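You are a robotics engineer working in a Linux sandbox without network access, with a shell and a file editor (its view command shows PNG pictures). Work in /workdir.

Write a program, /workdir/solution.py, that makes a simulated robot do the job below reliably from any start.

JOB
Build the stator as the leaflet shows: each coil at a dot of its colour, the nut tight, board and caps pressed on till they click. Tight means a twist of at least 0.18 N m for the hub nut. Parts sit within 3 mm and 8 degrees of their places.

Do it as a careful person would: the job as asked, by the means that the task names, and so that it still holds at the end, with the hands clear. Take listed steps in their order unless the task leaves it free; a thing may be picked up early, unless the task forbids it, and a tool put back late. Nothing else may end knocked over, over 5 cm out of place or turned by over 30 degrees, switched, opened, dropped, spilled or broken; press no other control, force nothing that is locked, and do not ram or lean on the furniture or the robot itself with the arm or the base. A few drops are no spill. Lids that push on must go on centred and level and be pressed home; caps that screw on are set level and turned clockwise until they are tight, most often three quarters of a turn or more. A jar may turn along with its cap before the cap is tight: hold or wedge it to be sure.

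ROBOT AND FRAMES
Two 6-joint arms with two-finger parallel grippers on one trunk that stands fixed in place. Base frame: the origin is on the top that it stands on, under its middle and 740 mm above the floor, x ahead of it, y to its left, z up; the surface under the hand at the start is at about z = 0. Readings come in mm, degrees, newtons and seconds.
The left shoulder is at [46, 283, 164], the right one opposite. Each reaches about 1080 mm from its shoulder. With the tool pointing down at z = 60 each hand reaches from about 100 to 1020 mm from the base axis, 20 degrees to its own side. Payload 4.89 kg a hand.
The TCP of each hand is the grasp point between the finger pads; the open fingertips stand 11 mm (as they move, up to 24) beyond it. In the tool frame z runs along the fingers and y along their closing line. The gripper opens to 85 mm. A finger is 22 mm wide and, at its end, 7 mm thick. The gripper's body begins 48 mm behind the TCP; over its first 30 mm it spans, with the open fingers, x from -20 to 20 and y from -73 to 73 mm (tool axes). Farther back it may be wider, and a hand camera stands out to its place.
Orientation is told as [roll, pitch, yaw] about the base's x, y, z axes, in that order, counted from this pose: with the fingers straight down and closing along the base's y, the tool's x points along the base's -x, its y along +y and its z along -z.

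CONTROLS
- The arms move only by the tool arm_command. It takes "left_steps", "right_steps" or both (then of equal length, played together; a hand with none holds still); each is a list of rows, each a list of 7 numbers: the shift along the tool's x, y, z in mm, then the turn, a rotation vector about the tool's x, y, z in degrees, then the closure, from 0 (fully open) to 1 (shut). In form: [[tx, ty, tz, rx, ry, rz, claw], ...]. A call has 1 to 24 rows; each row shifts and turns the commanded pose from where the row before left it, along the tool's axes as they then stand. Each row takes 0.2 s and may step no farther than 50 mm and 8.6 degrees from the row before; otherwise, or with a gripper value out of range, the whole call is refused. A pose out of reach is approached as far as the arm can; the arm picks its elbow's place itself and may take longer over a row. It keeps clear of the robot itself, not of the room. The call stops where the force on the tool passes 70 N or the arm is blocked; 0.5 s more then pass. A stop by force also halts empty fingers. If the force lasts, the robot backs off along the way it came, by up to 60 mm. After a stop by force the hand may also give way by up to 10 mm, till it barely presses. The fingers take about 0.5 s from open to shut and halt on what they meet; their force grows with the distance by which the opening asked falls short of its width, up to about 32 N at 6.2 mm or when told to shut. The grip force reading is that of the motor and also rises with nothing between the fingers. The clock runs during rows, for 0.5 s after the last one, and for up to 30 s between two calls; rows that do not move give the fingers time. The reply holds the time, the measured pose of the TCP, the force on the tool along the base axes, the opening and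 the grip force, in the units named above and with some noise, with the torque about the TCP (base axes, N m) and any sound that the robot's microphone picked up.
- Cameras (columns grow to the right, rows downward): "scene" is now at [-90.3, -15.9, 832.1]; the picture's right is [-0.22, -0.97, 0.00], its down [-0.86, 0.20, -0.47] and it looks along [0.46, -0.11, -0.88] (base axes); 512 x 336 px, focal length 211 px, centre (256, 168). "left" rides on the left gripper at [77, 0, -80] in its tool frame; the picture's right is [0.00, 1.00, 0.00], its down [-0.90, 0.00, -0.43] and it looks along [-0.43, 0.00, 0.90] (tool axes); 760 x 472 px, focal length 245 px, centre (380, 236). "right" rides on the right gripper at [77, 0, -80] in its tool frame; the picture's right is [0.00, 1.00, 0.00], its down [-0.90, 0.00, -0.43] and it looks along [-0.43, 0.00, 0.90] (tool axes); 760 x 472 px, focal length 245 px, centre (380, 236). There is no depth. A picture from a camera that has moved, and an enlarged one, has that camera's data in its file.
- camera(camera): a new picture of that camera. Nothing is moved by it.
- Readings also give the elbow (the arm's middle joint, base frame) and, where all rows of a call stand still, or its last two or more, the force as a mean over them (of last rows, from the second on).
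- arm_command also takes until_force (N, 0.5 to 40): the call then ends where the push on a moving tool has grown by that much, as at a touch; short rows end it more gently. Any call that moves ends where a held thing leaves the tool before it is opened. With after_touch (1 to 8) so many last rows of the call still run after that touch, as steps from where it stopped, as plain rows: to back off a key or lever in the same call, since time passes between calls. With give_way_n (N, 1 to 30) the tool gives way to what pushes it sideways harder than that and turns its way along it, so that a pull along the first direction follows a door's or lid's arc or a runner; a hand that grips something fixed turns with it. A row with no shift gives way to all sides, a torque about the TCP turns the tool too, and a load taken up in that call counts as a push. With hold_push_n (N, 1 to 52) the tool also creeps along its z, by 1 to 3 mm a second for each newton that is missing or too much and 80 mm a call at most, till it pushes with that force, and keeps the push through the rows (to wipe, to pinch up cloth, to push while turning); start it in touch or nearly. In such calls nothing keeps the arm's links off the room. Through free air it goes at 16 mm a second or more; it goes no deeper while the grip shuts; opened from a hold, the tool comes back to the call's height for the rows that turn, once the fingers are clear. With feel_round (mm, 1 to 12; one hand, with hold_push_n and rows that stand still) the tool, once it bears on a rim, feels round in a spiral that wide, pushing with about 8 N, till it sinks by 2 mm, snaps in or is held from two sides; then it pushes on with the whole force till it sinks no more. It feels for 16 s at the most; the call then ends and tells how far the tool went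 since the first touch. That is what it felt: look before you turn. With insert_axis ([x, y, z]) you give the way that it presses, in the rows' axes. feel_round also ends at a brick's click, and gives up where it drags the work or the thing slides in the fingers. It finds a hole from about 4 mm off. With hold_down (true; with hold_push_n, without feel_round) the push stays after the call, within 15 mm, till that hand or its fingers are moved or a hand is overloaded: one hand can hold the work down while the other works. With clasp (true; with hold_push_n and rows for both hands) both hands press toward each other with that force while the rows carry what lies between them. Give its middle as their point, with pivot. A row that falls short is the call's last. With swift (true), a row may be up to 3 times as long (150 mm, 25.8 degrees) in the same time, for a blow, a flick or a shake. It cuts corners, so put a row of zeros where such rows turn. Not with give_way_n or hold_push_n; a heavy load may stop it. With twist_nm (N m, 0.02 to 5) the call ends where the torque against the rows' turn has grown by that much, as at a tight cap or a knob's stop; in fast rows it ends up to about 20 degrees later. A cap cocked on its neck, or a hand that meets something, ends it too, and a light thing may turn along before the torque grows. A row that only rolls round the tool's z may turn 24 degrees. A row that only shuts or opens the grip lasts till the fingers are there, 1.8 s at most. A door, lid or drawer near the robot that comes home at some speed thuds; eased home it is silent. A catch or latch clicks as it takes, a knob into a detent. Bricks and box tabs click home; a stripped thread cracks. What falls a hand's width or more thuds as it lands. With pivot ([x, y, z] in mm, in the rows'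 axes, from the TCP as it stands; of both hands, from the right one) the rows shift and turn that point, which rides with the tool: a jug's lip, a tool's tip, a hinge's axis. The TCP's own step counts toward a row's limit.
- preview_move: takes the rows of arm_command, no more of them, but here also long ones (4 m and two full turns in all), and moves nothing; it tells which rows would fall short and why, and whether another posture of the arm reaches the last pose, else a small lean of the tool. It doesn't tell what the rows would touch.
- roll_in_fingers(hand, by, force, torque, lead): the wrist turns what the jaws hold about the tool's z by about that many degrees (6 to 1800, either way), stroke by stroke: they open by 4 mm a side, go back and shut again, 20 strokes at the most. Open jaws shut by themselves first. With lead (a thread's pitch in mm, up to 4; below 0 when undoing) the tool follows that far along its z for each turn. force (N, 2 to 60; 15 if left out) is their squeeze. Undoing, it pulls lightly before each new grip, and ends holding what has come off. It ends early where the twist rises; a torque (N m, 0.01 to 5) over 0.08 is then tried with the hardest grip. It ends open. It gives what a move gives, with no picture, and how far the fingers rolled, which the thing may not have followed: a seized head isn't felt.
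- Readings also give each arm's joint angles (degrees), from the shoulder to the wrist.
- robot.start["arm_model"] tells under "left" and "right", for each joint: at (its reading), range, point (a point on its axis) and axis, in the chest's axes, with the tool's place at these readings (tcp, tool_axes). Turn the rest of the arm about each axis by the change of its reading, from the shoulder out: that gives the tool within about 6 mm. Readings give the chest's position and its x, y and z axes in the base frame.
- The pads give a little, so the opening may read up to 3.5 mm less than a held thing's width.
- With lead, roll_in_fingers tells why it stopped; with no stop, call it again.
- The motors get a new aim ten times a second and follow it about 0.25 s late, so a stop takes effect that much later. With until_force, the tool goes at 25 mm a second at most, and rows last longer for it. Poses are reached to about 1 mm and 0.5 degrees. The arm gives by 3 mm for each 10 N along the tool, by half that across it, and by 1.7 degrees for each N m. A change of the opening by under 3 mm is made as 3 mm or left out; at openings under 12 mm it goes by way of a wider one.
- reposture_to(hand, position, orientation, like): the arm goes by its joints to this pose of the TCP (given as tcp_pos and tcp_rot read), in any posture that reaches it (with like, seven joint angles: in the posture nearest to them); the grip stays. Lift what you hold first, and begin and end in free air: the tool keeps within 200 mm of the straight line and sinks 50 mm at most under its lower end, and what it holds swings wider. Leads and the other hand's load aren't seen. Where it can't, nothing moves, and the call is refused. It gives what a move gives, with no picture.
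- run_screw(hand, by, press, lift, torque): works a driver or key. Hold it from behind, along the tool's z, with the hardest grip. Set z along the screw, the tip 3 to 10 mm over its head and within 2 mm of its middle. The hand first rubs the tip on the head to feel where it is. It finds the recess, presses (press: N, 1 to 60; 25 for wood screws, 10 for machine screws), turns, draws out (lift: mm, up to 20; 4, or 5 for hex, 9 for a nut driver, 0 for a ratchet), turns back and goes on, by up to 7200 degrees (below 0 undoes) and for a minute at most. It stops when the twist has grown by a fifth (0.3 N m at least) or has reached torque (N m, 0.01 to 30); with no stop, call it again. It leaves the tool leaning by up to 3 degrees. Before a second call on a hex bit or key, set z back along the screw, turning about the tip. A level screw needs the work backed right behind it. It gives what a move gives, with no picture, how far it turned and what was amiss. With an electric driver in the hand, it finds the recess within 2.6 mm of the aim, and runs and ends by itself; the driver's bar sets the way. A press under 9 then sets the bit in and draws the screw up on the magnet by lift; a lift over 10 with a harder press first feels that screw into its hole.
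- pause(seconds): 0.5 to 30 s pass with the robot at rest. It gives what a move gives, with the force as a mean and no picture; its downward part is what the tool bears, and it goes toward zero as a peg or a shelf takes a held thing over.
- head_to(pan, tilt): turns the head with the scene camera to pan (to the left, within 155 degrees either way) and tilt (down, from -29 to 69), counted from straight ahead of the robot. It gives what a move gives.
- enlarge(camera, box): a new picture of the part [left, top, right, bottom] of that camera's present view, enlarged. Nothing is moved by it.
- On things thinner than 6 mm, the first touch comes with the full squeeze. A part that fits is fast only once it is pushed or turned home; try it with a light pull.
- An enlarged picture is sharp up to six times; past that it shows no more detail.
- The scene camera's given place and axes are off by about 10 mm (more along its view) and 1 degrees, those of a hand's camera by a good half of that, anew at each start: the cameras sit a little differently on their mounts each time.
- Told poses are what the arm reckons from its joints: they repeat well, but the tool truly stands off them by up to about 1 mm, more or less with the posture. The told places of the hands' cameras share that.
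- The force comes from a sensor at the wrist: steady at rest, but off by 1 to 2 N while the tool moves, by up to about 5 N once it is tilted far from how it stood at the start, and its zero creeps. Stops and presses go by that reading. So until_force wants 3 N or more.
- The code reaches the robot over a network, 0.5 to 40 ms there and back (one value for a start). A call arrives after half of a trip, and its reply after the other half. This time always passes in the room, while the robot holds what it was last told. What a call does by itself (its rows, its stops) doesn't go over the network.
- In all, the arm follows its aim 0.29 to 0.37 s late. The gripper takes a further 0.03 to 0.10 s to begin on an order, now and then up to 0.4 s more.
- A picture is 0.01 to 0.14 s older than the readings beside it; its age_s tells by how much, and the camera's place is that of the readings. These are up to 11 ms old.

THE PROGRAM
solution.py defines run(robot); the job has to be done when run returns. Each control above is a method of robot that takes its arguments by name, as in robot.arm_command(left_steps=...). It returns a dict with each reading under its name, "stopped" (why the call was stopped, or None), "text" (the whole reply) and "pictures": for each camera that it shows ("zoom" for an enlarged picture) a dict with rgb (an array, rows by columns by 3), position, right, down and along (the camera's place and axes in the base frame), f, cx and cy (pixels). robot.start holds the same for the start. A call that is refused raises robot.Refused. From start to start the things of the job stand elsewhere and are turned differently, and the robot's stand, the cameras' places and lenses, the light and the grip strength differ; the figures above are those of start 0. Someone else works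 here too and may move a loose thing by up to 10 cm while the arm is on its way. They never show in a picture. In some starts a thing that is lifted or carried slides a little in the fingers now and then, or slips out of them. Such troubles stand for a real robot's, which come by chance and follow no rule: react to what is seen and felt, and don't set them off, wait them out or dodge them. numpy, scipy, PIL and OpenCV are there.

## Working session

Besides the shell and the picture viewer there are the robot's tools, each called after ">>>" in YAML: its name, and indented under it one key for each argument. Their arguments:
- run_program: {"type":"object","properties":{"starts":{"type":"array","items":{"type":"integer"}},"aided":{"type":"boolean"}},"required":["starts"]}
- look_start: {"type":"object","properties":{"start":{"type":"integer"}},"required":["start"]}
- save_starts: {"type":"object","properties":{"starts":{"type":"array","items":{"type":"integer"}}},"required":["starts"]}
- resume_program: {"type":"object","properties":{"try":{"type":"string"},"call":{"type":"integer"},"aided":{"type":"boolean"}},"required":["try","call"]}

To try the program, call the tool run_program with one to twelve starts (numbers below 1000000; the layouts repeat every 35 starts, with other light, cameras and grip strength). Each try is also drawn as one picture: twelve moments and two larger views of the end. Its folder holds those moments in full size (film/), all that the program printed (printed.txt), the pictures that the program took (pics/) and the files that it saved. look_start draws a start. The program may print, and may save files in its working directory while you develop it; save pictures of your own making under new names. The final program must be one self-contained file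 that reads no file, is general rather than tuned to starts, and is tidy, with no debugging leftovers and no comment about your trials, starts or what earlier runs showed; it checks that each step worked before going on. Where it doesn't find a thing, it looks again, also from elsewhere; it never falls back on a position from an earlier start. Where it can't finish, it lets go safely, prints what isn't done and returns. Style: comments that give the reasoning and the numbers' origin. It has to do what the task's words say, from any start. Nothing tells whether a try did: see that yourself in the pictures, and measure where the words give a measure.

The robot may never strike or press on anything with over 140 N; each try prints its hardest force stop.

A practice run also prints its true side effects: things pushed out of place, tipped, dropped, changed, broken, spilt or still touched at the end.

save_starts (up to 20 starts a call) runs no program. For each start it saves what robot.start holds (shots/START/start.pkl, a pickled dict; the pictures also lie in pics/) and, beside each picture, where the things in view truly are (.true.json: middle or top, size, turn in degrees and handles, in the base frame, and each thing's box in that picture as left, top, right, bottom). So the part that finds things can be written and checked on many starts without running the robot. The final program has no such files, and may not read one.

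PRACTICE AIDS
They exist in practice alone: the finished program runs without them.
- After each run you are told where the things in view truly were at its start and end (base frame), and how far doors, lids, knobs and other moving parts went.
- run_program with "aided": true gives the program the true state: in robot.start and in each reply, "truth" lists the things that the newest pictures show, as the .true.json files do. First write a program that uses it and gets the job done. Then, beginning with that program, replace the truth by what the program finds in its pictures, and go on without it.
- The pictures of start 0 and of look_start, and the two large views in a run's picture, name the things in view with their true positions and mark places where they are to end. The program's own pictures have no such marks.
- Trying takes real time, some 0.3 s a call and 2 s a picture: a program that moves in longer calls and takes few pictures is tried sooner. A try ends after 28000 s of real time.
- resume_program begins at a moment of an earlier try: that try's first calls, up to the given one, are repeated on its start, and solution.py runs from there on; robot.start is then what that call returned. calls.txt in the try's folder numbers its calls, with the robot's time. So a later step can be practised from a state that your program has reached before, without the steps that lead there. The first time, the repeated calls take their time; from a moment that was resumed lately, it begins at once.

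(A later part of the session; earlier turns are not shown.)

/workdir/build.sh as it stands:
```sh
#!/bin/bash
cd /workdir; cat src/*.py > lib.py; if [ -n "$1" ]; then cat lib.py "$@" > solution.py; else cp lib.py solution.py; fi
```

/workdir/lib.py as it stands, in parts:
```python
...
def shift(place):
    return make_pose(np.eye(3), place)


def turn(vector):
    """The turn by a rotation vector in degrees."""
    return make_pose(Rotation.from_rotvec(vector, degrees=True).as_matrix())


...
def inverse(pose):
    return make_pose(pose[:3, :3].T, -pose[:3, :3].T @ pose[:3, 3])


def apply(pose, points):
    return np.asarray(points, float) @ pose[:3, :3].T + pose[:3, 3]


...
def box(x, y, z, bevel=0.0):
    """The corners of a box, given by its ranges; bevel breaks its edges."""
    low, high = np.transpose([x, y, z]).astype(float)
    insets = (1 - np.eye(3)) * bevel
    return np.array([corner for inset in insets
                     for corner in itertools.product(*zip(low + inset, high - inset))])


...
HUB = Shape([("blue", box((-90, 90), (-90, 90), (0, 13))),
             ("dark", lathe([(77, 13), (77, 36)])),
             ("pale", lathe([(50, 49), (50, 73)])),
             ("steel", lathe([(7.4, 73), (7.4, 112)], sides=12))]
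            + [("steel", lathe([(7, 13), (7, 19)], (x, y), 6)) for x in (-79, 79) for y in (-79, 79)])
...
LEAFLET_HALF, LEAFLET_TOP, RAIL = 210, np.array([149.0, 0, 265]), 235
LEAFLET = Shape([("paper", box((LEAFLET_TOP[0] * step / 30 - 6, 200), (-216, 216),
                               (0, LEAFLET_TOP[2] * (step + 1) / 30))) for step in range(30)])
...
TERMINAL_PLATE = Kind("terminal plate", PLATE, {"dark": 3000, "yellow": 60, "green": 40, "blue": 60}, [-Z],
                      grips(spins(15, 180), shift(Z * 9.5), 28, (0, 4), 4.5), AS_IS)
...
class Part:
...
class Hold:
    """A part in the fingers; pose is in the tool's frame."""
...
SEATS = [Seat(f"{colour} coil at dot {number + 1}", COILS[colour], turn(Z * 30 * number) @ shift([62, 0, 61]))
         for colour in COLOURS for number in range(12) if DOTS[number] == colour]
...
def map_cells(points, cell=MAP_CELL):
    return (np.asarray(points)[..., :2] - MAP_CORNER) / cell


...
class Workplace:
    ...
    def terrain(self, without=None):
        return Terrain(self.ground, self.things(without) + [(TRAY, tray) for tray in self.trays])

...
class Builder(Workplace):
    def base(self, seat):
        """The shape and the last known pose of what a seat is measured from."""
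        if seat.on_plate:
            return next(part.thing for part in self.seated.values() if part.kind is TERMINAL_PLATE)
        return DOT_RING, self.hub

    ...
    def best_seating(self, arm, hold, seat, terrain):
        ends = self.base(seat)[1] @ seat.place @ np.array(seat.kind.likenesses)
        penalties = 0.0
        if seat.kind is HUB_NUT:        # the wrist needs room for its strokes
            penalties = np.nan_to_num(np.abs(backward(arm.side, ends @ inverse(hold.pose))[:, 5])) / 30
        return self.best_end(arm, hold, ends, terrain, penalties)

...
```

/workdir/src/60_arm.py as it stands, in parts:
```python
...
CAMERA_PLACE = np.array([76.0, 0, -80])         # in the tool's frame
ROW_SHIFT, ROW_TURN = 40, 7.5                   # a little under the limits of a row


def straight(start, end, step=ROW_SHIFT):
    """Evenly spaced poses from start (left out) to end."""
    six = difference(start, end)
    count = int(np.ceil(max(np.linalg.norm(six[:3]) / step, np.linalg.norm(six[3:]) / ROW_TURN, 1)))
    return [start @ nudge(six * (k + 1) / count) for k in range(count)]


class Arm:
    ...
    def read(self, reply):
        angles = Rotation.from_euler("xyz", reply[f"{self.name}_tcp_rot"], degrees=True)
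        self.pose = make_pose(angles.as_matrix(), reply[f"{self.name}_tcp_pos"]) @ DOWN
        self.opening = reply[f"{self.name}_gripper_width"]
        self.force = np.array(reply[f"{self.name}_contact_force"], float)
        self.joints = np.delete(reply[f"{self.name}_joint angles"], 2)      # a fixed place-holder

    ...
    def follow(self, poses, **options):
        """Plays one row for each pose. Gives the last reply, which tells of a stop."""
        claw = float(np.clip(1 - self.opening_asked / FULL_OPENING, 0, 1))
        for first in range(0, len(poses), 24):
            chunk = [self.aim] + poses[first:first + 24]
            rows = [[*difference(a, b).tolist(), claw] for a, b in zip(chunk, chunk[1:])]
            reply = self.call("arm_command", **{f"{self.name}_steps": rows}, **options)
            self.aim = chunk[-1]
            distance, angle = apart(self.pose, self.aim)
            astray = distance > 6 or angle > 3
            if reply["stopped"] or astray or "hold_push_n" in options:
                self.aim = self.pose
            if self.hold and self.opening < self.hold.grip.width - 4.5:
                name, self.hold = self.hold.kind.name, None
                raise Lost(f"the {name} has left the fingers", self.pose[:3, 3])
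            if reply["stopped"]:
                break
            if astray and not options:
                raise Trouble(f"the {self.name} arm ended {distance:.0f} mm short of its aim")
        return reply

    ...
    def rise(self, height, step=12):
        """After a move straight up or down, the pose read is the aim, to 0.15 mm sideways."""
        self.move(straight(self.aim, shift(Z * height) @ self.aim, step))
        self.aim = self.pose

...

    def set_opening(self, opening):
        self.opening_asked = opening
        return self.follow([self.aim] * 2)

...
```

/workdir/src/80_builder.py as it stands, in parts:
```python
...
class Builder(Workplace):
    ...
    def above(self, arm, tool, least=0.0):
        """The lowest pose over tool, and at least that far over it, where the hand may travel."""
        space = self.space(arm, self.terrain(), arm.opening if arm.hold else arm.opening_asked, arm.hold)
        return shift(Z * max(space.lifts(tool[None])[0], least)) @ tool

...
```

```bash
cd /workdir; cat src/80_builder.py
```

```text
# ---------------------------------------------------------------------------------------------
# Choosing grips, and putting the parts in
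# ---------------------------------------------------------------------------------------------

LEANS = (0, -15, 15, -25, 25, -35, 35, -45, 45)     # of the tool, when a part is put down
STEEPEST = np.cos(np.radians(56))       # a hand that leans more would meet the bench
HOME = 1.5                              # how far above its seat a part may seem once it is home


@dataclass(eq=False)
class Plan:
    """Which hand takes which part how, and where it puts it: end is the part's pose there."""
    cost: float
    arm: Arm
    part: Part
    hold: Hold
    end: np.ndarray = None

    @property
    def tool(self):
        return self.part.pose @ inverse(self.hold.pose)


class Builder(Workplace):
    def base(self, seat):
        """The shape and the last known pose of what a seat is measured from."""
        if seat.on_plate:
            return next(part.thing for part in self.seated.values() if part.kind is TERMINAL_PLATE)
        return DOT_RING, self.hub

    def hand_costs(self, arm, poses, terrain, opening):
        costs = terrain.tightness(poses, opening)
        fits = np.isfinite(costs)
        if fits.any():
            costs[fits] += self.effort(arm, poses[fits], self.space(arm, terrain, opening))
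        return costs

    def picks(self, part, grips, leans):
        """Plans, as yet without an end, for all ways to take a part with these grips."""
        up = part.pose[2, :3]
        floor = (part.kind.shape.corners @ up).min() + 1.8
        holds, covers = [], []
        for grip, lean in itertools.product(grips, leans):
            axes = part.pose @ grip.frame @ turn(Y * lean)
            if abs(axes[2, 1]) < 0.3 and axes[2, 2] > STEEPEST:
                tool, cover = grip.tool(lean, up, floor)
                if cover > 0.3:
                    holds.append(Hold(part.kind, grip, inverse(tool)))
                    covers.append(2 * (1 - cover) + 8 * abs(axes[2, 1]))
        plans, terrain = [], self.terrain(without=part)
        for arm, gape in itertools.product(self.arms, {hold.grip.gape for hold in holds}):
            chosen = [number for number, hold in enumerate(holds) if hold.grip.gape == gape]
            tools = np.array([part.pose @ inverse(holds[number].pose) for number in chosen])
            plans += [Plan(cost + covers[number], arm, part, holds[number])
                      for number, cost in zip(chosen, self.hand_costs(arm, tools, terrain, gape))
                      if np.isfinite(cost)]
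        return sorted(plans, key=lambda plan: plan.cost)

    def best_end(self, arm, hold, ends, terrain, penalties=0.0):
        """The least cost of putting a held part in any of these poses, and that pose."""
        tools = ends @ inverse(hold.pose)
        costs = np.where(-tools[:, 2, 2] > STEEPEST, penalties, np.inf)
        fits = np.isfinite(costs)
        if fits.any():
            costs[fits] += self.hand_costs(arm, tools[fits], terrain, hold.grip.release)
        return costs.min(), ends[costs.argmin()]

    def best_seating(self, arm, hold, seat, terrain):
        ends = self.base(seat)[1] @ seat.place @ np.array(seat.kind.likenesses)
        penalties = 0.0
        if seat.kind is HUB_NUT:        # the wrist needs room for its strokes
            penalties = np.nan_to_num(np.abs(backward(arm.side, ends @ inverse(hold.pose))[:, 5])) / 30
        return self.best_end(arm, hold, ends, terrain, penalties)

    def best_spot(self, arm, hold, near, terrain):
        """The best way to stand a held part on bare bench where a hand can work at ease."""
        spots = self.spots[map_values(terrain.widest, self.spots) == 0]
        tools = np.array([shift(spot + 30 * Z) @ spin @ DOWN for spot in spots for spin in spins(90)])
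        room = self.space(arm, terrain).column_clearance(tools).reshape(-1, 4)
        spots = spots[(room > 25).sum(1) >= 3]
        spots = spots[np.argsort(np.linalg.norm(spots - near, axis=1))[:12]]
        if len(spots) == 0:
            return np.inf, None
        standing = hold.kind.standing(inverse(hold.grip.frame))
        ends = np.array([shift(spot) @ spin @ standing for spot in spots for spin in spins(30)])
        return self.best_end(arm, hold, ends, terrain, np.linalg.norm(ends[:, :3, 3] - near, axis=1) / 150)

    def plan(self, parts, seat):
        """The easiest way to take one of these parts to the seat; if there is none, to a spot
        from where it can be taken there next."""
        terrain, plans = self.terrain(), []
        for part in parts:
            for plan in self.picks(part, [grip for grip in part.kind.grips if grip.assembles], [0]):
                if (part.pose @ plan.hold.grip.frame)[2, 2] > 0.95 and not any(
                        other.cost < plan.cost for other in plans):
                    cost, plan.end = self.best_seating(plan.arm, plan.hold, seat, terrain)
                    plan.cost += cost
                    plans.append(plan)
        if any(np.isfinite(plan.cost) for plan in plans):
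            return min(plans, key=lambda plan: plan.cost), True
        for part, rights in itertools.product(parts, (True, False)):
            grips = [grip for grip in part.kind.grips if (abs(grip.frame[2, 2]) > 0.9) == rights]
            plans, terrain = self.picks(part, grips, LEANS)[:12], self.terrain(without=part)
            for plan in plans:
                cost, plan.end = self.best_spot(plan.arm, plan.hold, part.pose[:3, 3], terrain)
                plan.cost += cost
            if any(np.isfinite(plan.cost) for plan in plans):
                return min(plans, key=lambda plan: plan.cost), False
        raise Trouble(f"no hand can take the {seat.kind.name} to its seat")

    def above(self, arm, tool, least=0.0):
        """The lowest pose over tool, and at least that far over it, where the hand may travel."""
        space = self.space(arm, self.terrain(), arm.opening if arm.hold else arm.opening_asked, arm.hold)
        return shift(Z * max(space.lifts(tool[None])[0], least)) @ tool

    def look_again(self, arm, part):
        """Corrects a part's pose from just above it; it may have been moved in the meantime."""
        kind, middle = part.kind, apply(part.pose, part.kind.shape.corners).mean(0)
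        view = self.look(arm, middle, 2 * kind.shape.radius + 40).behind(self.things(without=part))
        score, pose = recognise(view, kind, middle, self.floor_at(middle), kind.rests, 14)
        log("look", kind.name, round(score, 2), pose[:3, 3], difference(part.pose, pose), picture=(view, kind.shape, pose))
        if score < 0.25:
            raise Lost(f"the {kind.name} is not at {middle.round()}", middle)
        part.pose = pose

    def approach(self, seat):
        """Takes a hand over a part for this seat. Gives the plan, and whether it ends at the seat."""
        parts = [part for part in self.loose if part.kind is seat.kind]
        plan, final = self.plan(parts, seat)
        for _ in range(4):
            arm = plan.arm
            arm.opening_asked = plan.hold.grip.gape
            self.go(arm, self.above(arm, plan.tool, 50))
            self.look_again(arm, plan.part)
            plan, final = self.plan([plan.part], seat)
            distance, angle = apart(arm.pose, self.above(arm, plan.tool, 50))
            if plan.arm is arm and plan.hold.grip.gape == arm.opening_asked and distance < 20 and angle < 20:
                return plan, final
        raise Trouble(f"the {seat.kind.name} seems to lie differently at each look")

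    def pick(self, plan):
        arm, grip, place = plan.arm, plan.hold.grip, plan.part.pose[:3, 3]
        arm.settle_on(self.above(arm, plan.tool, 50))
        if arm.lower(plan.tool[2, 3], 4) and arm.pose[2, 3] > plan.tool[2, 3] + 2:
            raise Lost(f"the fingers met something on the way to the {plan.part.kind.name}", place)
        arm.follow([arm.aim] * 2)
        arm.set_opening(grip.width - 7)         # the full squeeze
        log("grip", arm.name, arm.opening, difference(plan.tool, arm.pose), arm.force)
        if not -3.5 < arm.opening - grip.width < 1.5:
            raise Lost(f"the fingers shut to {arm.opening:.0f} mm on the {plan.part.kind.name}", place)
        self.loose.remove(plan.part)
        # The pads centre the part between them; otherwise it stays where it was seen.
        offset = difference(plan.tool, arm.pose)[:3] * [1, 0, 1]
        arm.hold = Hold(plan.hold.kind, grip, shift(-offset) @ plan.hold.pose)

    def check_hold(self, arm):
        hold = arm.hold
        middle = apply(arm.pose @ hold.pose, hold.kind.shape.corners).mean(0)
        view = arm.look(middle, 2.2 * hold.kind.shape.radius)
        pose, share = see_hold(view, hold, arm.pose)
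        log("hold", round(share, 2), pose[:3, 3] - hold.pose[:3, 3], difference(np.eye(4), pose @ inverse(hold.pose))[3:], picture=(view, hold.kind.shape, arm.pose @ pose))
        if share > 0.3:
            hold.pose = pose

    def measure_base(self, arm, seat):
        """The pose of hub or plate as this hand sees it from here. The arm's own error differs from
        posture to posture, and the plate has some play."""
        shape, pose = self.base(seat)
        others = [thing for thing in self.things() if thing[1] is not pose or thing[0] is HUB]
        if arm.hold:
            others.append((arm.hold.kind.shape, arm.pose @ arm.hold.pose))
        view = self.look(arm, apply(pose, shape.corners).mean(0), 110).behind(others)
        pose, share = fit_edges([view], shape, pose, [1.5, 1.5, 0.7, 0.3, 0.3, 2], widest=2.2)
        log("base", round(share, 2), pose[:3, 3], difference(self.base(seat)[1], pose), picture=(view, shape, pose))
        if share < 0.4:
            raise Trouble(f"the place for the {seat.name} is not in sight")
        return pose

    def withdraw(self, arm):
        """Rises slowly, straight up, till the hand is clear."""
        arm.aim = arm.pose
        arm.rise(self.above(arm, arm.pose, 50)[2, 3] - arm.pose[2, 3], 6)

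    def let_go(self, arm):
        opening, arm.hold = arm.hold.grip.release, None
        arm.set_opening(opening)

    def put_down(self, arm, end):
        """Stands the held part on the bench."""
        kind = arm.hold.kind
        self.go(arm, self.above(arm, end @ inverse(arm.hold.pose)))
        self.check_hold(arm)
        tool = end @ inverse(arm.hold.pose)
        arm.settle_on(self.above(arm, tool))
        arm.lower(tool[2, 3] + 6, 4) or arm.lower(tool[2, 3] - 3, 1, force=3)
        log("down", arm.pose[2, 3] - tool[2, 3], arm.force)
        if arm.pose[2, 3] > tool[2, 3] + 4:
            raise Trouble(f"something is in the way at {end[:3, 3].round()}")
        self.let_go(arm)
        self.loose.append(Part(kind, end))
        self.withdraw(arm)

    def line_up(self, arm, seat):
        """Brings the held part right over its seat. Gives the part's pose in that seat."""
        terrain = self.terrain()
        cost, end = self.best_seating(arm, arm.hold, seat, terrain)
        if not np.isfinite(cost):
            raise Trouble(f"the {seat.name} cannot be put in as it is held")
        place = inverse(self.base(seat)[1]) @ end
        stance = self.above(arm, end @ inverse(arm.hold.pose))
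        if seat.kind is TERMINAL_PLATE:         # right under it, the dots would be hidden
            stances = np.array([self.above(arm, stance @ shift(polar(90, angle))) for angle in range(90, 271, 30)])
            stance = stances[(self.hand_costs(arm, stances, terrain, arm.opening) + stances[:, 2, 3] / 20
                              + np.abs(np.linspace(-1, 1, 7))).argmin()]
        self.go(arm, stance)
        self.check_hold(arm)
        end = self.measure_base(arm, seat) @ place
        arm.settle_on(self.above(arm, end @ inverse(arm.hold.pose)))
        return end

    def feel_down(self, arm, seat, z):
        """Lowers the tool toward height z till the part rests on its seat or its catch. Where it
        lands on a rim instead, the hand feels round for the way in."""
        for _ in range(3):
            arm.lower(z - 3, 2)
            log("touch", arm.pose[2, 3] - z, arm.force, arm.heard)
            if arm.pose[2, 3] < z + seat.catch + HOME:
                return
            reply = arm.follow([arm.aim] * 3, hold_push_n=8, feel_round=3)
            log("felt", arm.pose[2, 3] - z, arm.force)
        raise Trouble(f"the {seat.name} stops {arm.pose[2, 3] - z:.0f} mm above its seat")

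    def press(self, arm, seat, z):
        """Pushes harder and harder till it clicks; such fits take up to 45 N."""
        for push in (20, 35, 50):
            if "snap" not in arm.heard:
                arm.follow([arm.aim] * 8, hold_push_n=push)
                log("press", push, arm.pose[2, 3] - z, arm.force, arm.heard)
        if "snap" not in arm.heard:
            raise Trouble(f"the {seat.name} did not click")

    def tighten(self, arm, z):
        """Runs the nut down its thread, about six turns of 2 mm, and tightens it with some margin."""
        arm.hold = None
        for _ in range(5):
            reply = arm.call("roll_in_fingers", hand=arm.name, by=1800, force=25, torque=0.3, lead=2)
            arm.aim, arm.opening_asked = arm.pose, arm.opening
            log("roll", arm.pose[2, 3] - z, reply["stopped"], {k: v for k, v in reply.items() if not k.startswith(("left", "right", "text", "truth", "chest", "pict"))})
            if reply["stopped"]:
                break
        if "torque asked" not in str(reply["stopped"]):
            raise Trouble("the nut does not come tight")

    def confirm(self, arm, seat, end):
        """The part as a picture shows it in its seat; None if it is not there."""
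        shape = seat.kind.shape
        view = self.look(arm, apply(end, shape.corners).mean(0), 2.4 * shape.radius).behind(self.things())
        pose, share = max((fit_edges([view], shape, end @ spin, [1, 1, 1, 1, 1, 4])
                           for spin in (spins(10, 60) if seat.kind is HUB_NUT else AS_IS)), key=lambda fit: fit[1])
        log("confirm", round(share, 2), difference(end, pose), picture=(view, shape, pose))
        return Part(seat.kind, pose) if share > 0.4 and apart(end, pose)[0] < 2.5 else None

    def put_in(self, arm, seat):
        end = self.line_up(arm, seat)
        z, arm.heard = (end @ inverse(arm.hold.pose))[2, 3], ""
        self.feel_down(arm, seat, z)
        if seat.kind is HUB_NUT:
            self.tighten(arm, z)
        else:
            if seat.catch:
                self.press(arm, seat, z)
            self.let_go(arm)
        self.withdraw(arm)
        part = self.confirm(arm, seat, end)
        if part is None:
            raise Lost(f"the {seat.name} is not seen in its seat", end[:3, 3])
        self.seated[seat] = part

    def back_off(self):
        """Takes the hands clear after a trouble; one that holds no known part opens first."""
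        for arm in self.arms:
            if not self.is_parked(arm):
                if arm.hold is None and arm.opening_asked < arm.opening - 2:
                    arm.set_opening(arm.opening + 8)
                self.withdraw(arm)

    def put_aside(self, arm):
        cost, end = self.best_spot(arm, arm.hold, arm.pose[:3, 3], self.terrain())
        if not np.isfinite(cost):
            raise Trouble(f"there is no room to put the {arm.hold.kind.name} down")
        self.put_down(arm, end)

    def fill(self, seat):
        """Gets a part into its seat. After a trouble it goes on from what it then finds; a part
        that twice will not go in is put down and taken anew."""
        near, tries = self.hub[:3, 3], 0
        for _ in range(14):
            try:
                arm = next((arm for arm in self.arms if arm.hold), None)
                if arm is None:
                    if self.missing():
                        self.search(near)
                    if not any(part.kind is seat.kind for part in self.loose):
                        break
                    plan, final = self.approach(seat)
                    self.pick(plan)
                    arm, tries = plan.arm, 0 if final else 2
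                    if not final:
                        self.put_down(arm, plan.end)
                        continue
                if tries < 2:
                    tries += 1
                    return self.put_in(arm, seat)
                self.put_aside(arm)
            except Trouble as trouble:
                print(trouble)
                log("trouble", fatal=True)
                self.back_off()
                if isinstance(trouble, Lost):
                    near = trouble.place
                    self.forget(near, 120)
        raise Trouble(f"the {seat.name} could not be put in")


def run(robot):
    builder = Builder(robot)
    try:
        builder.set_up()
        builder.survey()
        for seat in SEATS:
            builder.fill(seat)
    except Trouble as trouble:
        print(f"Stopped: {trouble}")
    for arm in builder.arms:
        builder.park(arm)
```

```bash
cd /workdir; nproc; free -g | head -2; ls runs; ls runs/021*; tail -40 runs/021*/printed.txt | cut -c1-260; grep -n "hold_push" runs/021*/calls.txt | cut -c1-300 | head
```

```text
2
               total        used        free      shared  buff/cache   available
Mem:               3           0           3           0           0           3
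002_start1
004_start0
005_start0
006_start0
007_start0
008_start1
009_start0
010_start0
011_start0
012_start0
013_start0
014_start0
015_start0
016_start1
016_start10
016_start14
016_start18
016_start32
016_start34
017_start0
018_start0
019_start0
020_start0
021_start0
calls.txt
film
film.png
fits
pics
printed.txt
solution.py
states
[225 866s 764r] search [('hall board', array([132.,  -5.,  14.]), np.float64(0.17))]
[228 875s 774r] search [('hall board', array([132.,  -5.,  14.]), np.float64(0.17))]
[230 884s 779r] search [('hall board', array([132.,  -5.,  14.]), np.float64(0.17))]
[233 894s 794r] search [('hall board', array([132.,  -5.,  14.]), np.float64(0.17))]
[237 915s 804r] search [('hall board', array([132.,  -5.,  14.]), np.float64(0.17))]
[240 923s 809r] search [('hall board', array([132.,  -5.,  14.]), np.float64(0.17))]
[243 932s 817r] search [('hall board', array([132.,  -5.,  14.]), np.float64(0.17))]
[248 953s 831r] search [('hall board', array([132.,  -5.,  14.]), np.float64(0.17))]
[251 965s 840r] search [('hall board', array([132.,  -5.,  14.]), np.float64(0.17))]
[254 974s 853r] search [('hall board', array([132.,  -5.,  14.]), np.float64(0.17))]
no hand can take the hall board to its seat
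[254 974s 853r] trouble
no hand can take the hall board to its seat
[255 984s 860r] trouble
no hand can take the hall board to its seat
[256 987s 862r] trouble
no hand can take the hall board to its seat
[257 990s 865r] trouble
no hand can take the hall board to its seat
[258 993s 867r] trouble
Stopped: the left arm ended 12 mm short of its aim
Traceback (most recent call last):
  File "solution.py", line 1930, in run
    try: _run(G['r'])
         ~~~~^^^^^^^^
  File "solution.py", line 1860, in run
    builder.park(arm)
    ~~~~~~~~~~~~^^^^^
  File "solution.py", line 1353, in park
    arm.travel(forward(arm.side, PARKED)[0][0],
    ~~~~~~~~~~^^^^^^^^^^^^^^^^^^^^^^^^^^^^^^^^^
  File "solution.py", line 1271, in travel
    raise Trouble(f"the {self.name} arm has no free way to {goal[:3, 3].round()}")
<run_path>.Trouble: the left arm has no free way to [-228.  741.  422.]
```

```bash
cd /workdir; cat t5.py | head -60; echo ----; cat t4.py | head -50; echo ----; cat dev.py; cat fits.py; ls shots/1 shots/1/pics; grep -v search runs/016_start1/printed.txt | cut -c1-400 | head
```

```text
from dev import *
ims=[]
S=pickle.load(open(f'runs/015_start0/survey.pkl','rb'));vs=[unpack(d) for d in S['views']+S['wide']]
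for i,v in enumerate(vs):
    if v.shows(apply(S['hub'],[[80,80,0],[-80,-80,0],[80,-80,0]])).all():
        for z in (0,12):
            pl,mp,_=v.flatten(S['hub']@shift(Z*z),120,.5)
            im=v.colours_at(v.pixels(pl))[:,:,::-1].clip(0,255).astype(np.uint8).copy()
            for k in (80,90): cv2.rectangle(im,(240-2*k,240-2*k),(240+2*k,240+2*k),(0,255,255))
            ims.append(label(im,f'{i} z{z} eye {apply(inverse(S["hub"]),v.eye).round()}'))
sheet(ims[:8],4)
S=pickle.load(open(f'runs/016_start18/survey.pkl','rb'));vs=[unpack(d) for d in S['views']]
for v in vs:
    a,b=tints(v.rgb);m=(a>.12)&(a<.8)&(b>0)&(b<.5);print(np.percentile(a[m],[5,50,95]),np.percentile(b[m],[5,50,95]))
----
from dev import *
import sys
run=sys.argv[1]
S=pickle.load(open(f'runs/{run}/survey.pkl','rb'));vs=[unpack(d) for d in S['views']]
sheet([label(cv2.resize(np.clip(v.rgb[:,:,::-1],0,255).astype(np.uint8),None,fx=.6,fy=.6),str(i)) for i,v in enumerate(vs)],4)
----
from lib import *
import pickle,json,glob,time
np.set_printoptions(suppress=True,linewidth=160,precision=2)
def overlay(v,shape,T,im=None,col=(255,0,255),crop=None,size=420):
    if im is None: im=np.clip(v.rgb[:,:,::-1],0,255).astype(np.uint8).copy()
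    ch=visible_edges(v,shape,T);u=v.pixels(apply(T,shape.points[ch]))
    c=v.pixels(apply(T,shape.corners));lo=c.min(0);hi=c.max(0);m=(lo+hi)/2;h=(hi-lo).max()*.58;k=size/2/h
    out=cv2.warpAffine(im,np.array([[k,0,size/2-k*m[0]],[0,k,size/2-k*m[1]]]),(size,size),flags=cv2.INTER_CUBIC)
    for p in (u-m)*k+size/2: cv2.circle(out,(int(p[0]*16),int(p[1]*16)),14,col,-1,cv2.LINE_AA,4)
    return out
def sheet(ims,cols,name='a'):
    H=max(i.shape[0] for i in ims);W=max(i.shape[1] for i in ims);rows=(len(ims)+cols-1)//cols
    o=np.zeros((rows*H,cols*W,3),np.uint8)
    for k,i in enumerate(ims): o[k//cols*H:k//cols*H+i.shape[0],k%cols*W:k%cols*W+i.shape[1]]=i
    cv2.imwrite(f'/workdir/v/{name}.png',o)
def label(im,t): cv2.putText(im,t,(4,16),0,.5,(0,0,0),3);cv2.putText(im,t,(4,16),0,.5,(255,255,255),1);return im
def old_view(run,name,w=85):
    p=pickle.load(open(f'/workdir/runs/{run}/saved.pkl','rb'))[name]
    return View(p,np.ones(3,np.float32),np.load('/workdir/e0.npy'),make_pose(p['R'],p['tcp']),w)
def load_pic(path):
    j=json.load(open(path[:-4]+'.json'));p={k:np.array(v) if isinstance(v,list) else v for k,v in j.items()}
    p['rgb']=cv2.imread(path)[:,:,::-1].copy();return p
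MOUNT=shift([76,0,-79.7])@turn([0,-25.5,0])@turn(Z*90)
def unpack(d): return View(d['picture'],d['gains'],d['error'],d['tool'],d['opening'])

def unpack(d):
    if 'blockers' in d:
        v=View(d['picture'],d['gains'],d['error'],[(finger_shape(d['opening']),d['tool'])]);v.unmasked=d['unmasked'];return v
    v=View(d['picture'],d['gains'],d['error'],[(finger_shape(d['opening']),d['tool'])])
    best=None
    for side in (1,-1):
        q=backward(side,d['tool'])
        if np.isfinite(q).all():
            best=side
    v.tool=d['tool']
    return v
import sys,glob,cv2
from dev import sheet
run=sys.argv[1];pat=sys.argv[2] if len(sys.argv)>2 else '';lo=int(sys.argv[3]) if len(sys.argv)>3 else 0;hi=int(sys.argv[4]) if len(sys.argv)>4 else 99999
fs=[f for f in sorted(glob.glob(f'runs/{run}/fits/*.png')) if any(p in f.split('/')[-1] for p in pat.split(',')) and lo<=int(f.split('/')[-1][:4])<=hi]
sheet([cv2.imread(f) for f in fs[-24:]],6 if len(fs)>4 else len(fs))
shots/1:
pics
start.pkl

shots/1/pics:
000_left.json
000_left.png
000_left.true.json
000_right.json
000_right.png
000_right.true.json
000_scene.json
000_scene.png
000_scene.true.json
left [-1.39 -4.   -5.49  0.01  0.23  0.25] [149.93 -59.88] -179.48213216043007 0.1295100992767981
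Traceback (most recent call last):
  File "solution.py", line 1165, in run
    wide=w.set_up();print('t',time.time()-t)
  File "solution.py", line 1132, in set_up
    more = self.calibrate_camera(arm)
```

```bash
cd /workdir; cp -r src /tmp/src_0800; python - <<'E'
import re
def sub(f,a,b):
    s=open(f).read();assert s.count(a)==1,(f,a,s.count(a));open(f,'w').write(s.replace(a,b))
f='src/60_arm.py'
sub(f,'''ROW_SHIFT, ROW_TURN = 40, 7.5                   # a little under the limits of a row
''','''ROW_SHIFT, ROW_TURN = 40, 7.5                   # a little under the limits of a row
GIVE = 0.3                                      # mm that the arm yields to each newton along the tool
''')
sub(f,'''            if reply["stopped"] or astray or "hold_push_n" in options:
                self.aim = self.pose
''','''            if reply["stopped"] or astray or "hold_push_n" in options:
                self.aim = self.pose
            if "hold_push_n" in options and not reply["stopped"]:
                self.aim = self.pose @ shift(Z * GIVE * max(-self.force @ self.pose[:3, 2], 0))
''')
sub(f,'''    def set_opening(self''','''    def push(self, force):
        """Pushes along the tool for a moment, and eases off again."""
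        self.follow([self.aim] * 8, hold_push_n=force)
        self.follow(straight(self.aim, self.pose, 4), until_force=40)

    def set_opening(self''')
s=open(f).read().replace("self.follow(straight(self.aim, self.pose, 4), until_force=40)","self.follow(straight(self.aim, self.pose, 4))");open(f,'w').write(s)
f='src/80_builder.py'
sub(f,'''                arm.follow([arm.aim] * 8, hold_push_n=push)
''','''                arm.push(push)
''')
sub(f,'''        arm.aim = arm.pose
        arm.rise(self.above(arm, arm.pose, 50)[2, 3] - arm.pose[2, 3], 6)
''','''        least = np.clip(200 - arm.pose[2, 3], 0, 50)
        arm.rise(self.above(arm, arm.pose, least)[2, 3] - arm.pose[2, 3], 6)
''')
E
cat > t6.py <<'E'
from dev import *
import sys
class R:
    Refused=Exception
def fake(n,hub=None):
    r=R();r.start=pickle.load(open(f'shots/{n}/start.pkl','rb'))
    b=Builder(r);tr=json.load(open(f'shots/{n}/pics/000_scene.true.json'))
    return b,tr
if __name__=='__main__':
    for n in (1,10,14,32):
        b,tr=fake(n)
        print(n,[(k,v) for k,v in (tr.items() if isinstance(tr,dict) else enumerate(tr))][:3])
E
./build.sh; python t6.py | cut -c1-1500
```

```text
1 [('time_s', 0.0), ('things', [{'name': 'yellow coil segment', 'centre': [316.0, -373.0, 28.0], 'size': [36.0, 36.0, 48.0], 'yaw': 11.0, 'tilt': 0, 'foot_top_z': [4.0, 52.0], 'box': [330, 98, 342, 112]}, {'name': 'yellow coil segment', 'centre': [215.0, 147.0, 28.0], 'size': [36.0, 36.0, 48.0], 'yaw': -14.0, 'tilt': 0, 'foot_top_z': [4.0, 52.0], 'box': [187, 148, 200, 161]}, {'name': 'green coil segment', 'centre': [227.0, -324.0, 28.0], 'size': [36.0, 36.0, 48.0], 'yaw': 14.0, 'tilt': 0, 'foot_top_z': [4.0, 52.0], 'box': [323, 123, 336, 137]}, {'name': 'green coil segment', 'centre': [305.0, 194.0, 28.0], 'size':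 [36.0, 36.0, 48.0], 'yaw': -18.0, 'tilt': 0, 'foot_top_z': [4.0, 52.0], 'box': [171, 125, 184, 139]}, {'name': 'blue coil segment', 'centre': [282.0, -238.0, 28.0], 'size': [36.0, 36.0, 48.0], 'yaw': 17.0, 'tilt': 0, 'foot_top_z': [4.0, 52.0], 'box': [295, 112, 308, 126]}, {'name': 'blue coil segment', 'centre': [252.0, 282.0, 28.0], 'size': [36.0, 36.0, 48.0], 'yaw': -15.0, 'tilt': 0, 'foot_top_z': [4.0, 52.0], 'box': [145, 144, 159, 157]}, {'name': 'yellow coil segment', 'centre': [210.0, -256.0, 28.0], 'size': [36.0, 36.0, 48.0], 'yaw': 13.0, 'tilt': 0, 'foot_top_z': [4.0, 52.0], 'box': [304, 130, 317, 144]}, {'name': 'yellow coil segment', 'centre': [324.0, 262.0, 28.0], 'size': [36.0, 36.0, 48.0], 'yaw': -19.0, 'tilt': 0, 'foot_top_z': [4.0, 52.0], 'box': [150, 123, 164, 137]}, {'name': 'green coil segment', 'centre': [244.0, -392.0, 28.0], 'size': [36.0, 36.0
10 [('time_s', 0.0), ('things', [{'name': 'yellow coil segment', 'centre': [281.0, -283.0, 28.0], 'size': [36.0, 36.0, 48.0], 'yaw': 10.0, 'tilt': 0, 'foot_top_z': [4.0, 52.0], 'box': [327, 170, 337, 180]}, {'name': 'yellow coil segment', 'centre': [278.0, 189.0, 28.0], 'size': [36.0, 36.0, 48.0], 'yaw': 33.0, 'tilt': 0, 'foot_top_z': [4.0, 52.0], 'box': [222, 161, 231, 171]}, {'name': 'green coil segment', 'centre': [193.0, -232.0, 28.0], 'size': [36.0, 36.0, 48.0], 'yaw': 13.0, 'tilt': 0, 'foot_top_z': [4.0, 52.0], 'box': [316, 188, 326, 198]}, {'name': 'green coil segment', 'centre': [305.0, 287.0, 28.0], 'size': [36.0, 36.0, 48.0], 'yaw': 29.0, 'tilt': 0, 'foot_top_z': [4.0, 52.0], 'box': [203, 154, 212, 164]}, {'name': 'blue coil segment', 'centre': [250.0, -147.0, 28.0], 'size': [36.0, 36.0, 48.0], 'yaw': 16.0, 'tilt': 0, 'foot_top_z': [4.0, 52.0], 'box': [296, 174, 306, 184]}, {'name': 'blue coil segment',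 'centre': [205.0, 308.0, 28.0], 'size': [36.0, 36.0, 48.0], 'yaw': 32.0, 'tilt': 0, 'foot_top_z': [4.0, 52.0], 'box': [193, 173, 203, 183]}, {'name': 'yellow coil segment', 'centre': [178.0, -163.0, 28.0], 'size': [36.0, 36.0, 48.0], 'yaw': 12.0, 'tilt': 0, 'foot_top_z': [4.0, 52.0], 'box': [300, 190, 309, 200]}, {'name': 'yellow coil segment', 'centre': [268.0, 347.0, 28.0], 'size': [36.0, 36.0, 48.0], 'yaw': 28.0, 'tilt': 0, 'foot_top_z': [4.0, 52.0], 'box': [188, 160, 198, 170]}, {'name': 'green coil segment', 'centre': [209.0, -300.0, 28.0], 'size': [36.0, 36.0, 
14 [('time_s', 0.0), ('things', [{'name': 'yellow coil segment', 'centre': [270.0, -292.0, 28.0], 'size': [36.0, 36.0, 48.0], 'yaw': -28.0, 'tilt': 0, 'foot_top_z': [4.0, 52.0], 'box': [365, 183, 380, 195]}, {'name': 'yellow coil segment', 'centre': [298.0, 178.0, 28.0], 'size': [36.0, 36.0, 48.0], 'yaw': 21.0, 'tilt': 0, 'foot_top_z': [4.0, 52.0], 'box': [253, 137, 262, 148]}, {'name': 'green coil segment', 'centre': [233.0, -197.0, 28.0], 'size': [36.0, 36.0, 48.0], 'yaw': -25.0, 'tilt': 0, 'foot_top_z': [4.0, 52.0], 'box': [338, 183, 352, 195]}, {'name': 'green coil segment', 'centre': [344.0, 268.0, 28.0], 'size': [36.0, 36.0, 48.0], 'yaw': 17.0, 'tilt': 0, 'foot_top_z': [4.0, 52.0], 'box': [237, 121, 246, 132]}, {'name': 'blue coil segment', 'centre': [330.0, -166.0, 28.0], 'size': [36.0, 36.0, 48.0], 'yaw': -22.0, 'tilt': 0, 'foot_top_z': [4.0, 52.0], 'box': [337, 158, 349, 170]}, {'name': 'blue coil segment', 'centre': [251.0, 310.0, 28.0], 'size': [36.0, 36.0, 48.0], 'yaw': 20.0, 'tilt': 0, 'foot_top_z': [4.0, 52.0], 'box': [219, 136, 228, 147]}, {'name': 'yellow coil segment', 'centre': [263.0, -134.0, 28.0], 'size': [36.0, 36.0, 48.0], 'yaw': -26.0, 'tilt': 0, 'foot_top_z': [4.0, 52.0], 'box': [324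, 170, 337, 182]}, {'name': 'yellow coil segment', 'centre': [321.0, 334.0, 28.0], 'size': [36.0, 36.0, 48.0], 'yaw': 16.0, 'tilt': 0, 'foot_top_z': [4.0, 52.0], 'box': [221, 120, 230, 132]}, {'name': 'green coil segment', 'centre': [203.0, -260.0, 28.0], 'size': [36.0, 36
32 [('time_s', 0.0), ('things', [{'name': 'yellow coil segment', 'centre': [335.0, -281.0, 28.0], 'size': [36.0, 36.0, 48.0], 'yaw': -19.0, 'tilt': 0, 'foot_top_z': [4.0, 52.0], 'box': [343, 128, 357, 143]}, {'name': 'yellow coil segment', 'centre': [269.0, 219.0, 28.0], 'size': [36.0, 36.0, 48.0], 'yaw': 14.0, 'tilt': 0, 'foot_top_z': [4.0, 52.0], 'box': [194, 131, 206, 144]}, {'name': 'green coil segment', 'centre': [283.0, -193.0, 28.0], 'size': [36.0, 36.0, 48.0], 'yaw': -16.0, 'tilt': 0, 'foot_top_z': [4.0, 52.0], 'box': [317, 139, 331, 154]}, {'name': 'green coil segment', 'centre': [327.0, 302.0, 28.0], 'size': [36.0, 36.0, 48.0], 'yaw': 10.0, 'tilt': 0, 'foot_top_z': [4.0, 52.0], 'box': [173, 113, 185, 126]}, {'name': 'blue coil segment', 'centre': [374.0, -147.0, 28.0], 'size': [36.0, 36.0, 48.0], 'yaw': -13.0, 'tilt': 0, 'foot_top_z': [4.0, 52.0], 'box': [305, 114, 317, 128]}, {'name': 'blue coil segment', 'centre': [240.0, 356.0, 28.0], 'size': [36.0, 36.0, 48.0], 'yaw': 13.0, 'tilt': 0, 'foot_top_z': [4.0, 52.0], 'box': [151, 134, 164, 148]}, {'name': 'yellow coil segment', 'centre': [303.0, -126.0, 28.0], 'size': [36.0, 36.0, 48.0], 'yaw': -17.0, 'tilt': 0, 'foot_top_z': [4.0, 52.0], 'box': [298, 132, 311, 146]}, {'name': 'yellow coil segment', 'centre': [313.0, 371.0, 28.0], 'size': [36.0, 36.0, 48.0], 'yaw': 9.0, 'tilt': 0, 'foot_top_z': [4.0, 52.0], 'box': [152, 114, 165, 128]}, {'name': 'green coil segment', 'centre': [264.0, -260.0, 28.0], 'size': [36.0, 36.
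```

>>> look_start:
  start: 1

```text
clock: 0.0
left_tcp_pos: [388.1, -16.2, 355.6]
left_tcp_rot: [0.0, 0.0, 0.0]
left_contact_force: [0.0, 0.0, 0.0]
left_moment: [0.0, 0.0, 0.0]
left_gripper_width: 85.1
left_grasp_force: 0.0
left_joint angles: [38.9, 5.0, 0.0, 83.5, 88.5, 90.0, 38.9]
left_elbow: [84.0, 391.1, 587.0]
right_tcp_pos: [311.8, -783.5, 298.4]
right_tcp_rot: [-0.1, -0.1, 0.1]
right_contact_force: [0.0, 0.0, 0.0]
right_moment: [0.0, 0.0, 0.0]
right_gripper_width: 85.1
right_grasp_force: 0.1
right_joint angles: [-73.0, -9.3, 0.0, 105.6, 96.4, 90.0, -73.0]
right_elbow: [46.9, -352.0, 582.9]
chest position: [-0.1, 0.1, 164.1]
chest axes: [[1.0, 0.0004, 0.0], [-0.0004, 1.0, 0.0], [0.0, 0.0, 1.0]]
head pan, tilt: [-8.3, 71.7]
pictures: runs/022_start1/pics/000_scene.png, runs/022_start1/pics/000_right.png, runs/022_start1/pics/000_left.png
```

```bash
cd /workdir; python - <<'E'
import json,glob
for n in (1,10,14,32):
    seen={}
    for c in ('scene','left','right'):
        for t in json.load(open(f'shots/{n}/pics/000_{c}.true.json'))['things']:
            if 'coil' not in t['name']: seen[t['name']]=(t.get('centre') or t.get('top'),t.get('yaw'))
    print(n,seen)
E
```

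```text
1 {'terminal plate': ([47.0, -255.0, 7.0], 17.0), 'brass spacer': ([-91.0, 210.0, 6.0], 157.0), 'hall board': ([-53.0, -377.0, 7.0], 53.0), 'hub nut': ([41.0, 289.0, 6.0], -12.0)}
10 {'terminal plate': ([16.0, -147.0, 7.0], -11.0), 'hall board': ([-53.0, -253.0, 7.0], -110.0), 'stator hub': ([150.0, 40.0, 63.0], 0.0), 'segment tray': ([232.0, -223.0, 9.0], 103.0)}
14 {'terminal plate': ([44.0, -154.0, 7.0], 11.0), 'hall board': ([84.0, -300.0, 7.0], 61.0)}
32 {'terminal plate': ([28.0, -154.0, 7.0], 93.0), 'brass spacer': ([151.0, 377.0, 6.0], 124.0), 'hall board': ([-58.0, -320.0, 7.0], 175.0), 'yellow terminal cap': ([150.0, 218.0, 7.0], 152.0)}
```

View /workdir/runs/022_start1/pics/000_left.png

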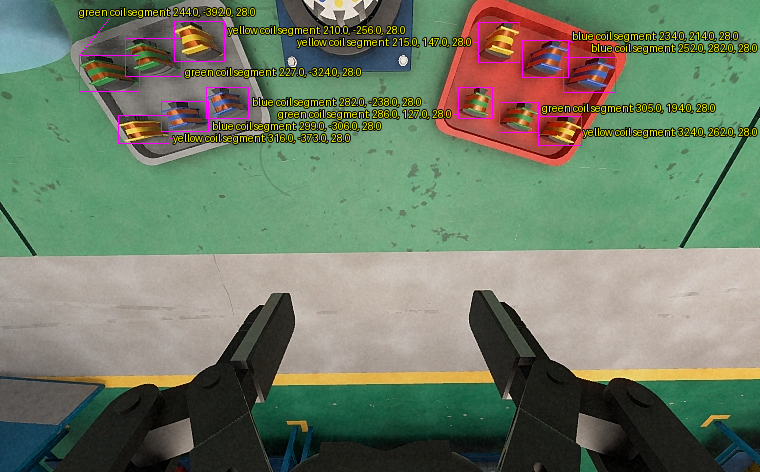

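View /workdir/runs/022_start1/pics/000_scene.png

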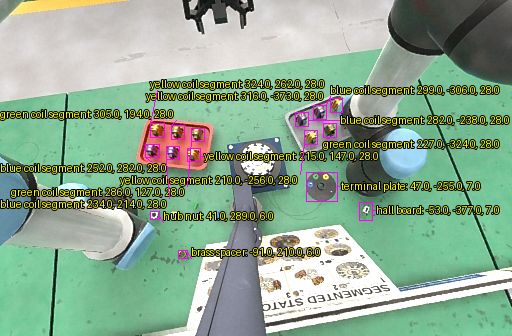

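```bash
cd /workdir; cat > t6.py <<'E'
from dev import *
import sys
class R:
    Refused=Exception
def fake(n,hub,leaf):
    r=R();r.start=pickle.load(open(f'shots/{n}/start.pkl','rb'))
    b=Builder(r);b.hub=hub;b.leaflet=leaf;b.fixtures+=[(HUB,hub),(LEAFLET,leaf)]
    bench = map_cells(apply(b.leaflet, box((-800, RAIL), (-700, 700), (0, 0))))
    cv2.fillConvexPoly(b.ground, cv2.convexHull(bench[:, ::-1].astype(np.int32)), 0)
    return b
if __name__=='__main__':
  for y in (-60,40):
    b=fake(1,shift([150,y,0]),shift([-130,y,0])@turn(Z*180))
    for seat in SEATS:
        T=b.terrain();out=[]
        for arm in b.arms:
            for g in [g for g in seat.kind.grips if g.assembles][:2 if seat.kind not in (TERMINAL_PLATE,) else 24]:
                tool,c=g.tool(0,Z,-100)
                out.append(b.best_seating(arm,Hold(seat.kind,g,inverse(tool)),seat,T)[0])
        print(y,seat.name,np.array(out).round(1) if len(out)<6 else np.array(out).reshape(2,-1).min(1).round(1))
        b.seated[seat]=Part(seat.kind,b.base(seat)[1]@seat.place)
E
python t6.py
```

```text
-60 yellow coil at dot 1 [1.1 1.  1.8 2.3]
-60 yellow coil at dot 2 [inf 4.9 5.7 6.3]
-60 yellow coil at dot 7 [1.1 1.3 2.5 2. ]
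-60 yellow coil at dot 8 [5.  5.5 6.5 5.9]
-60 green coil at dot 3 [5.4 4.9 5.8 6.3]
-60 green coil at dot 4 [5.4 5.  6.  6.2]
-60 green coil at dot 9 [4.9 5.4 6.4 6. ]
-60 green coil at dot 10 [4.9 5.3 6.2 6. ]
-60 blue coil at dot 5 [5.3 5.1 6.1 6.2]
-60 blue coil at dot 6 [inf inf inf inf]
-60 blue coil at dot 11 [5.  5.2 6.  6. ]
-60 blue coil at dot 12 [5.  5.1 5.8 6.4]
-60 terminal plate [1.9 2.8]
-60 spacer [4.8 4.8 5.7 5.7]
-60 nut [5.  5.  6.1 6.1]
-60 hall board [4.9 5.3 6.2 5.9]
-60 blue cap [2.  2.  2.9 2.9]
-60 green cap [4.8 4.8 5.7 5.7]
-60 yellow cap [4.8 4.8 5.8 5.8]
40 yellow coil at dot 1 [1.2 1.1 1.9 2.4]
40 yellow coil at dot 2 [2.3 2.1 2.8 3.4]
40 yellow coil at dot 7 [6.1 6.3 7.5 6.9]
40 yellow coil at dot 8 [inf inf inf inf]
40 green coil at dot 3 [5.6 5.1 5.9 6.3]
40 green coil at dot 4 [5.6 5.1 6.  6.3]
40 green coil at dot 9 [4.9 5.5 6.3 5.9]
40 green coil at dot 10 [4.9 5.3 6.2 5.9]
40 blue coil at dot 5 [5.5 5.3 6.1 6.2]
40 blue coil at dot 6 [5.4 5.4 6.2 6.2]
40 blue coil at dot 11 [5.  5.2 6.1 6. ]
40 blue coil at dot 12 [5.  5.1 6.  inf]
40 terminal plate [2.  2.8]
40 spacer [5.  5.  5.8 5.8]
40 nut [5.2 5.2 6.1 6.1]
40 hall board [5.1 5.5 6.3 6. ]
40 blue cap [2.2 2.2 3.  3. ]
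40 green cap [4.9 4.9 5.8 5.8]
40 yellow cap [4.9 4.9 5.8 5.8]
```

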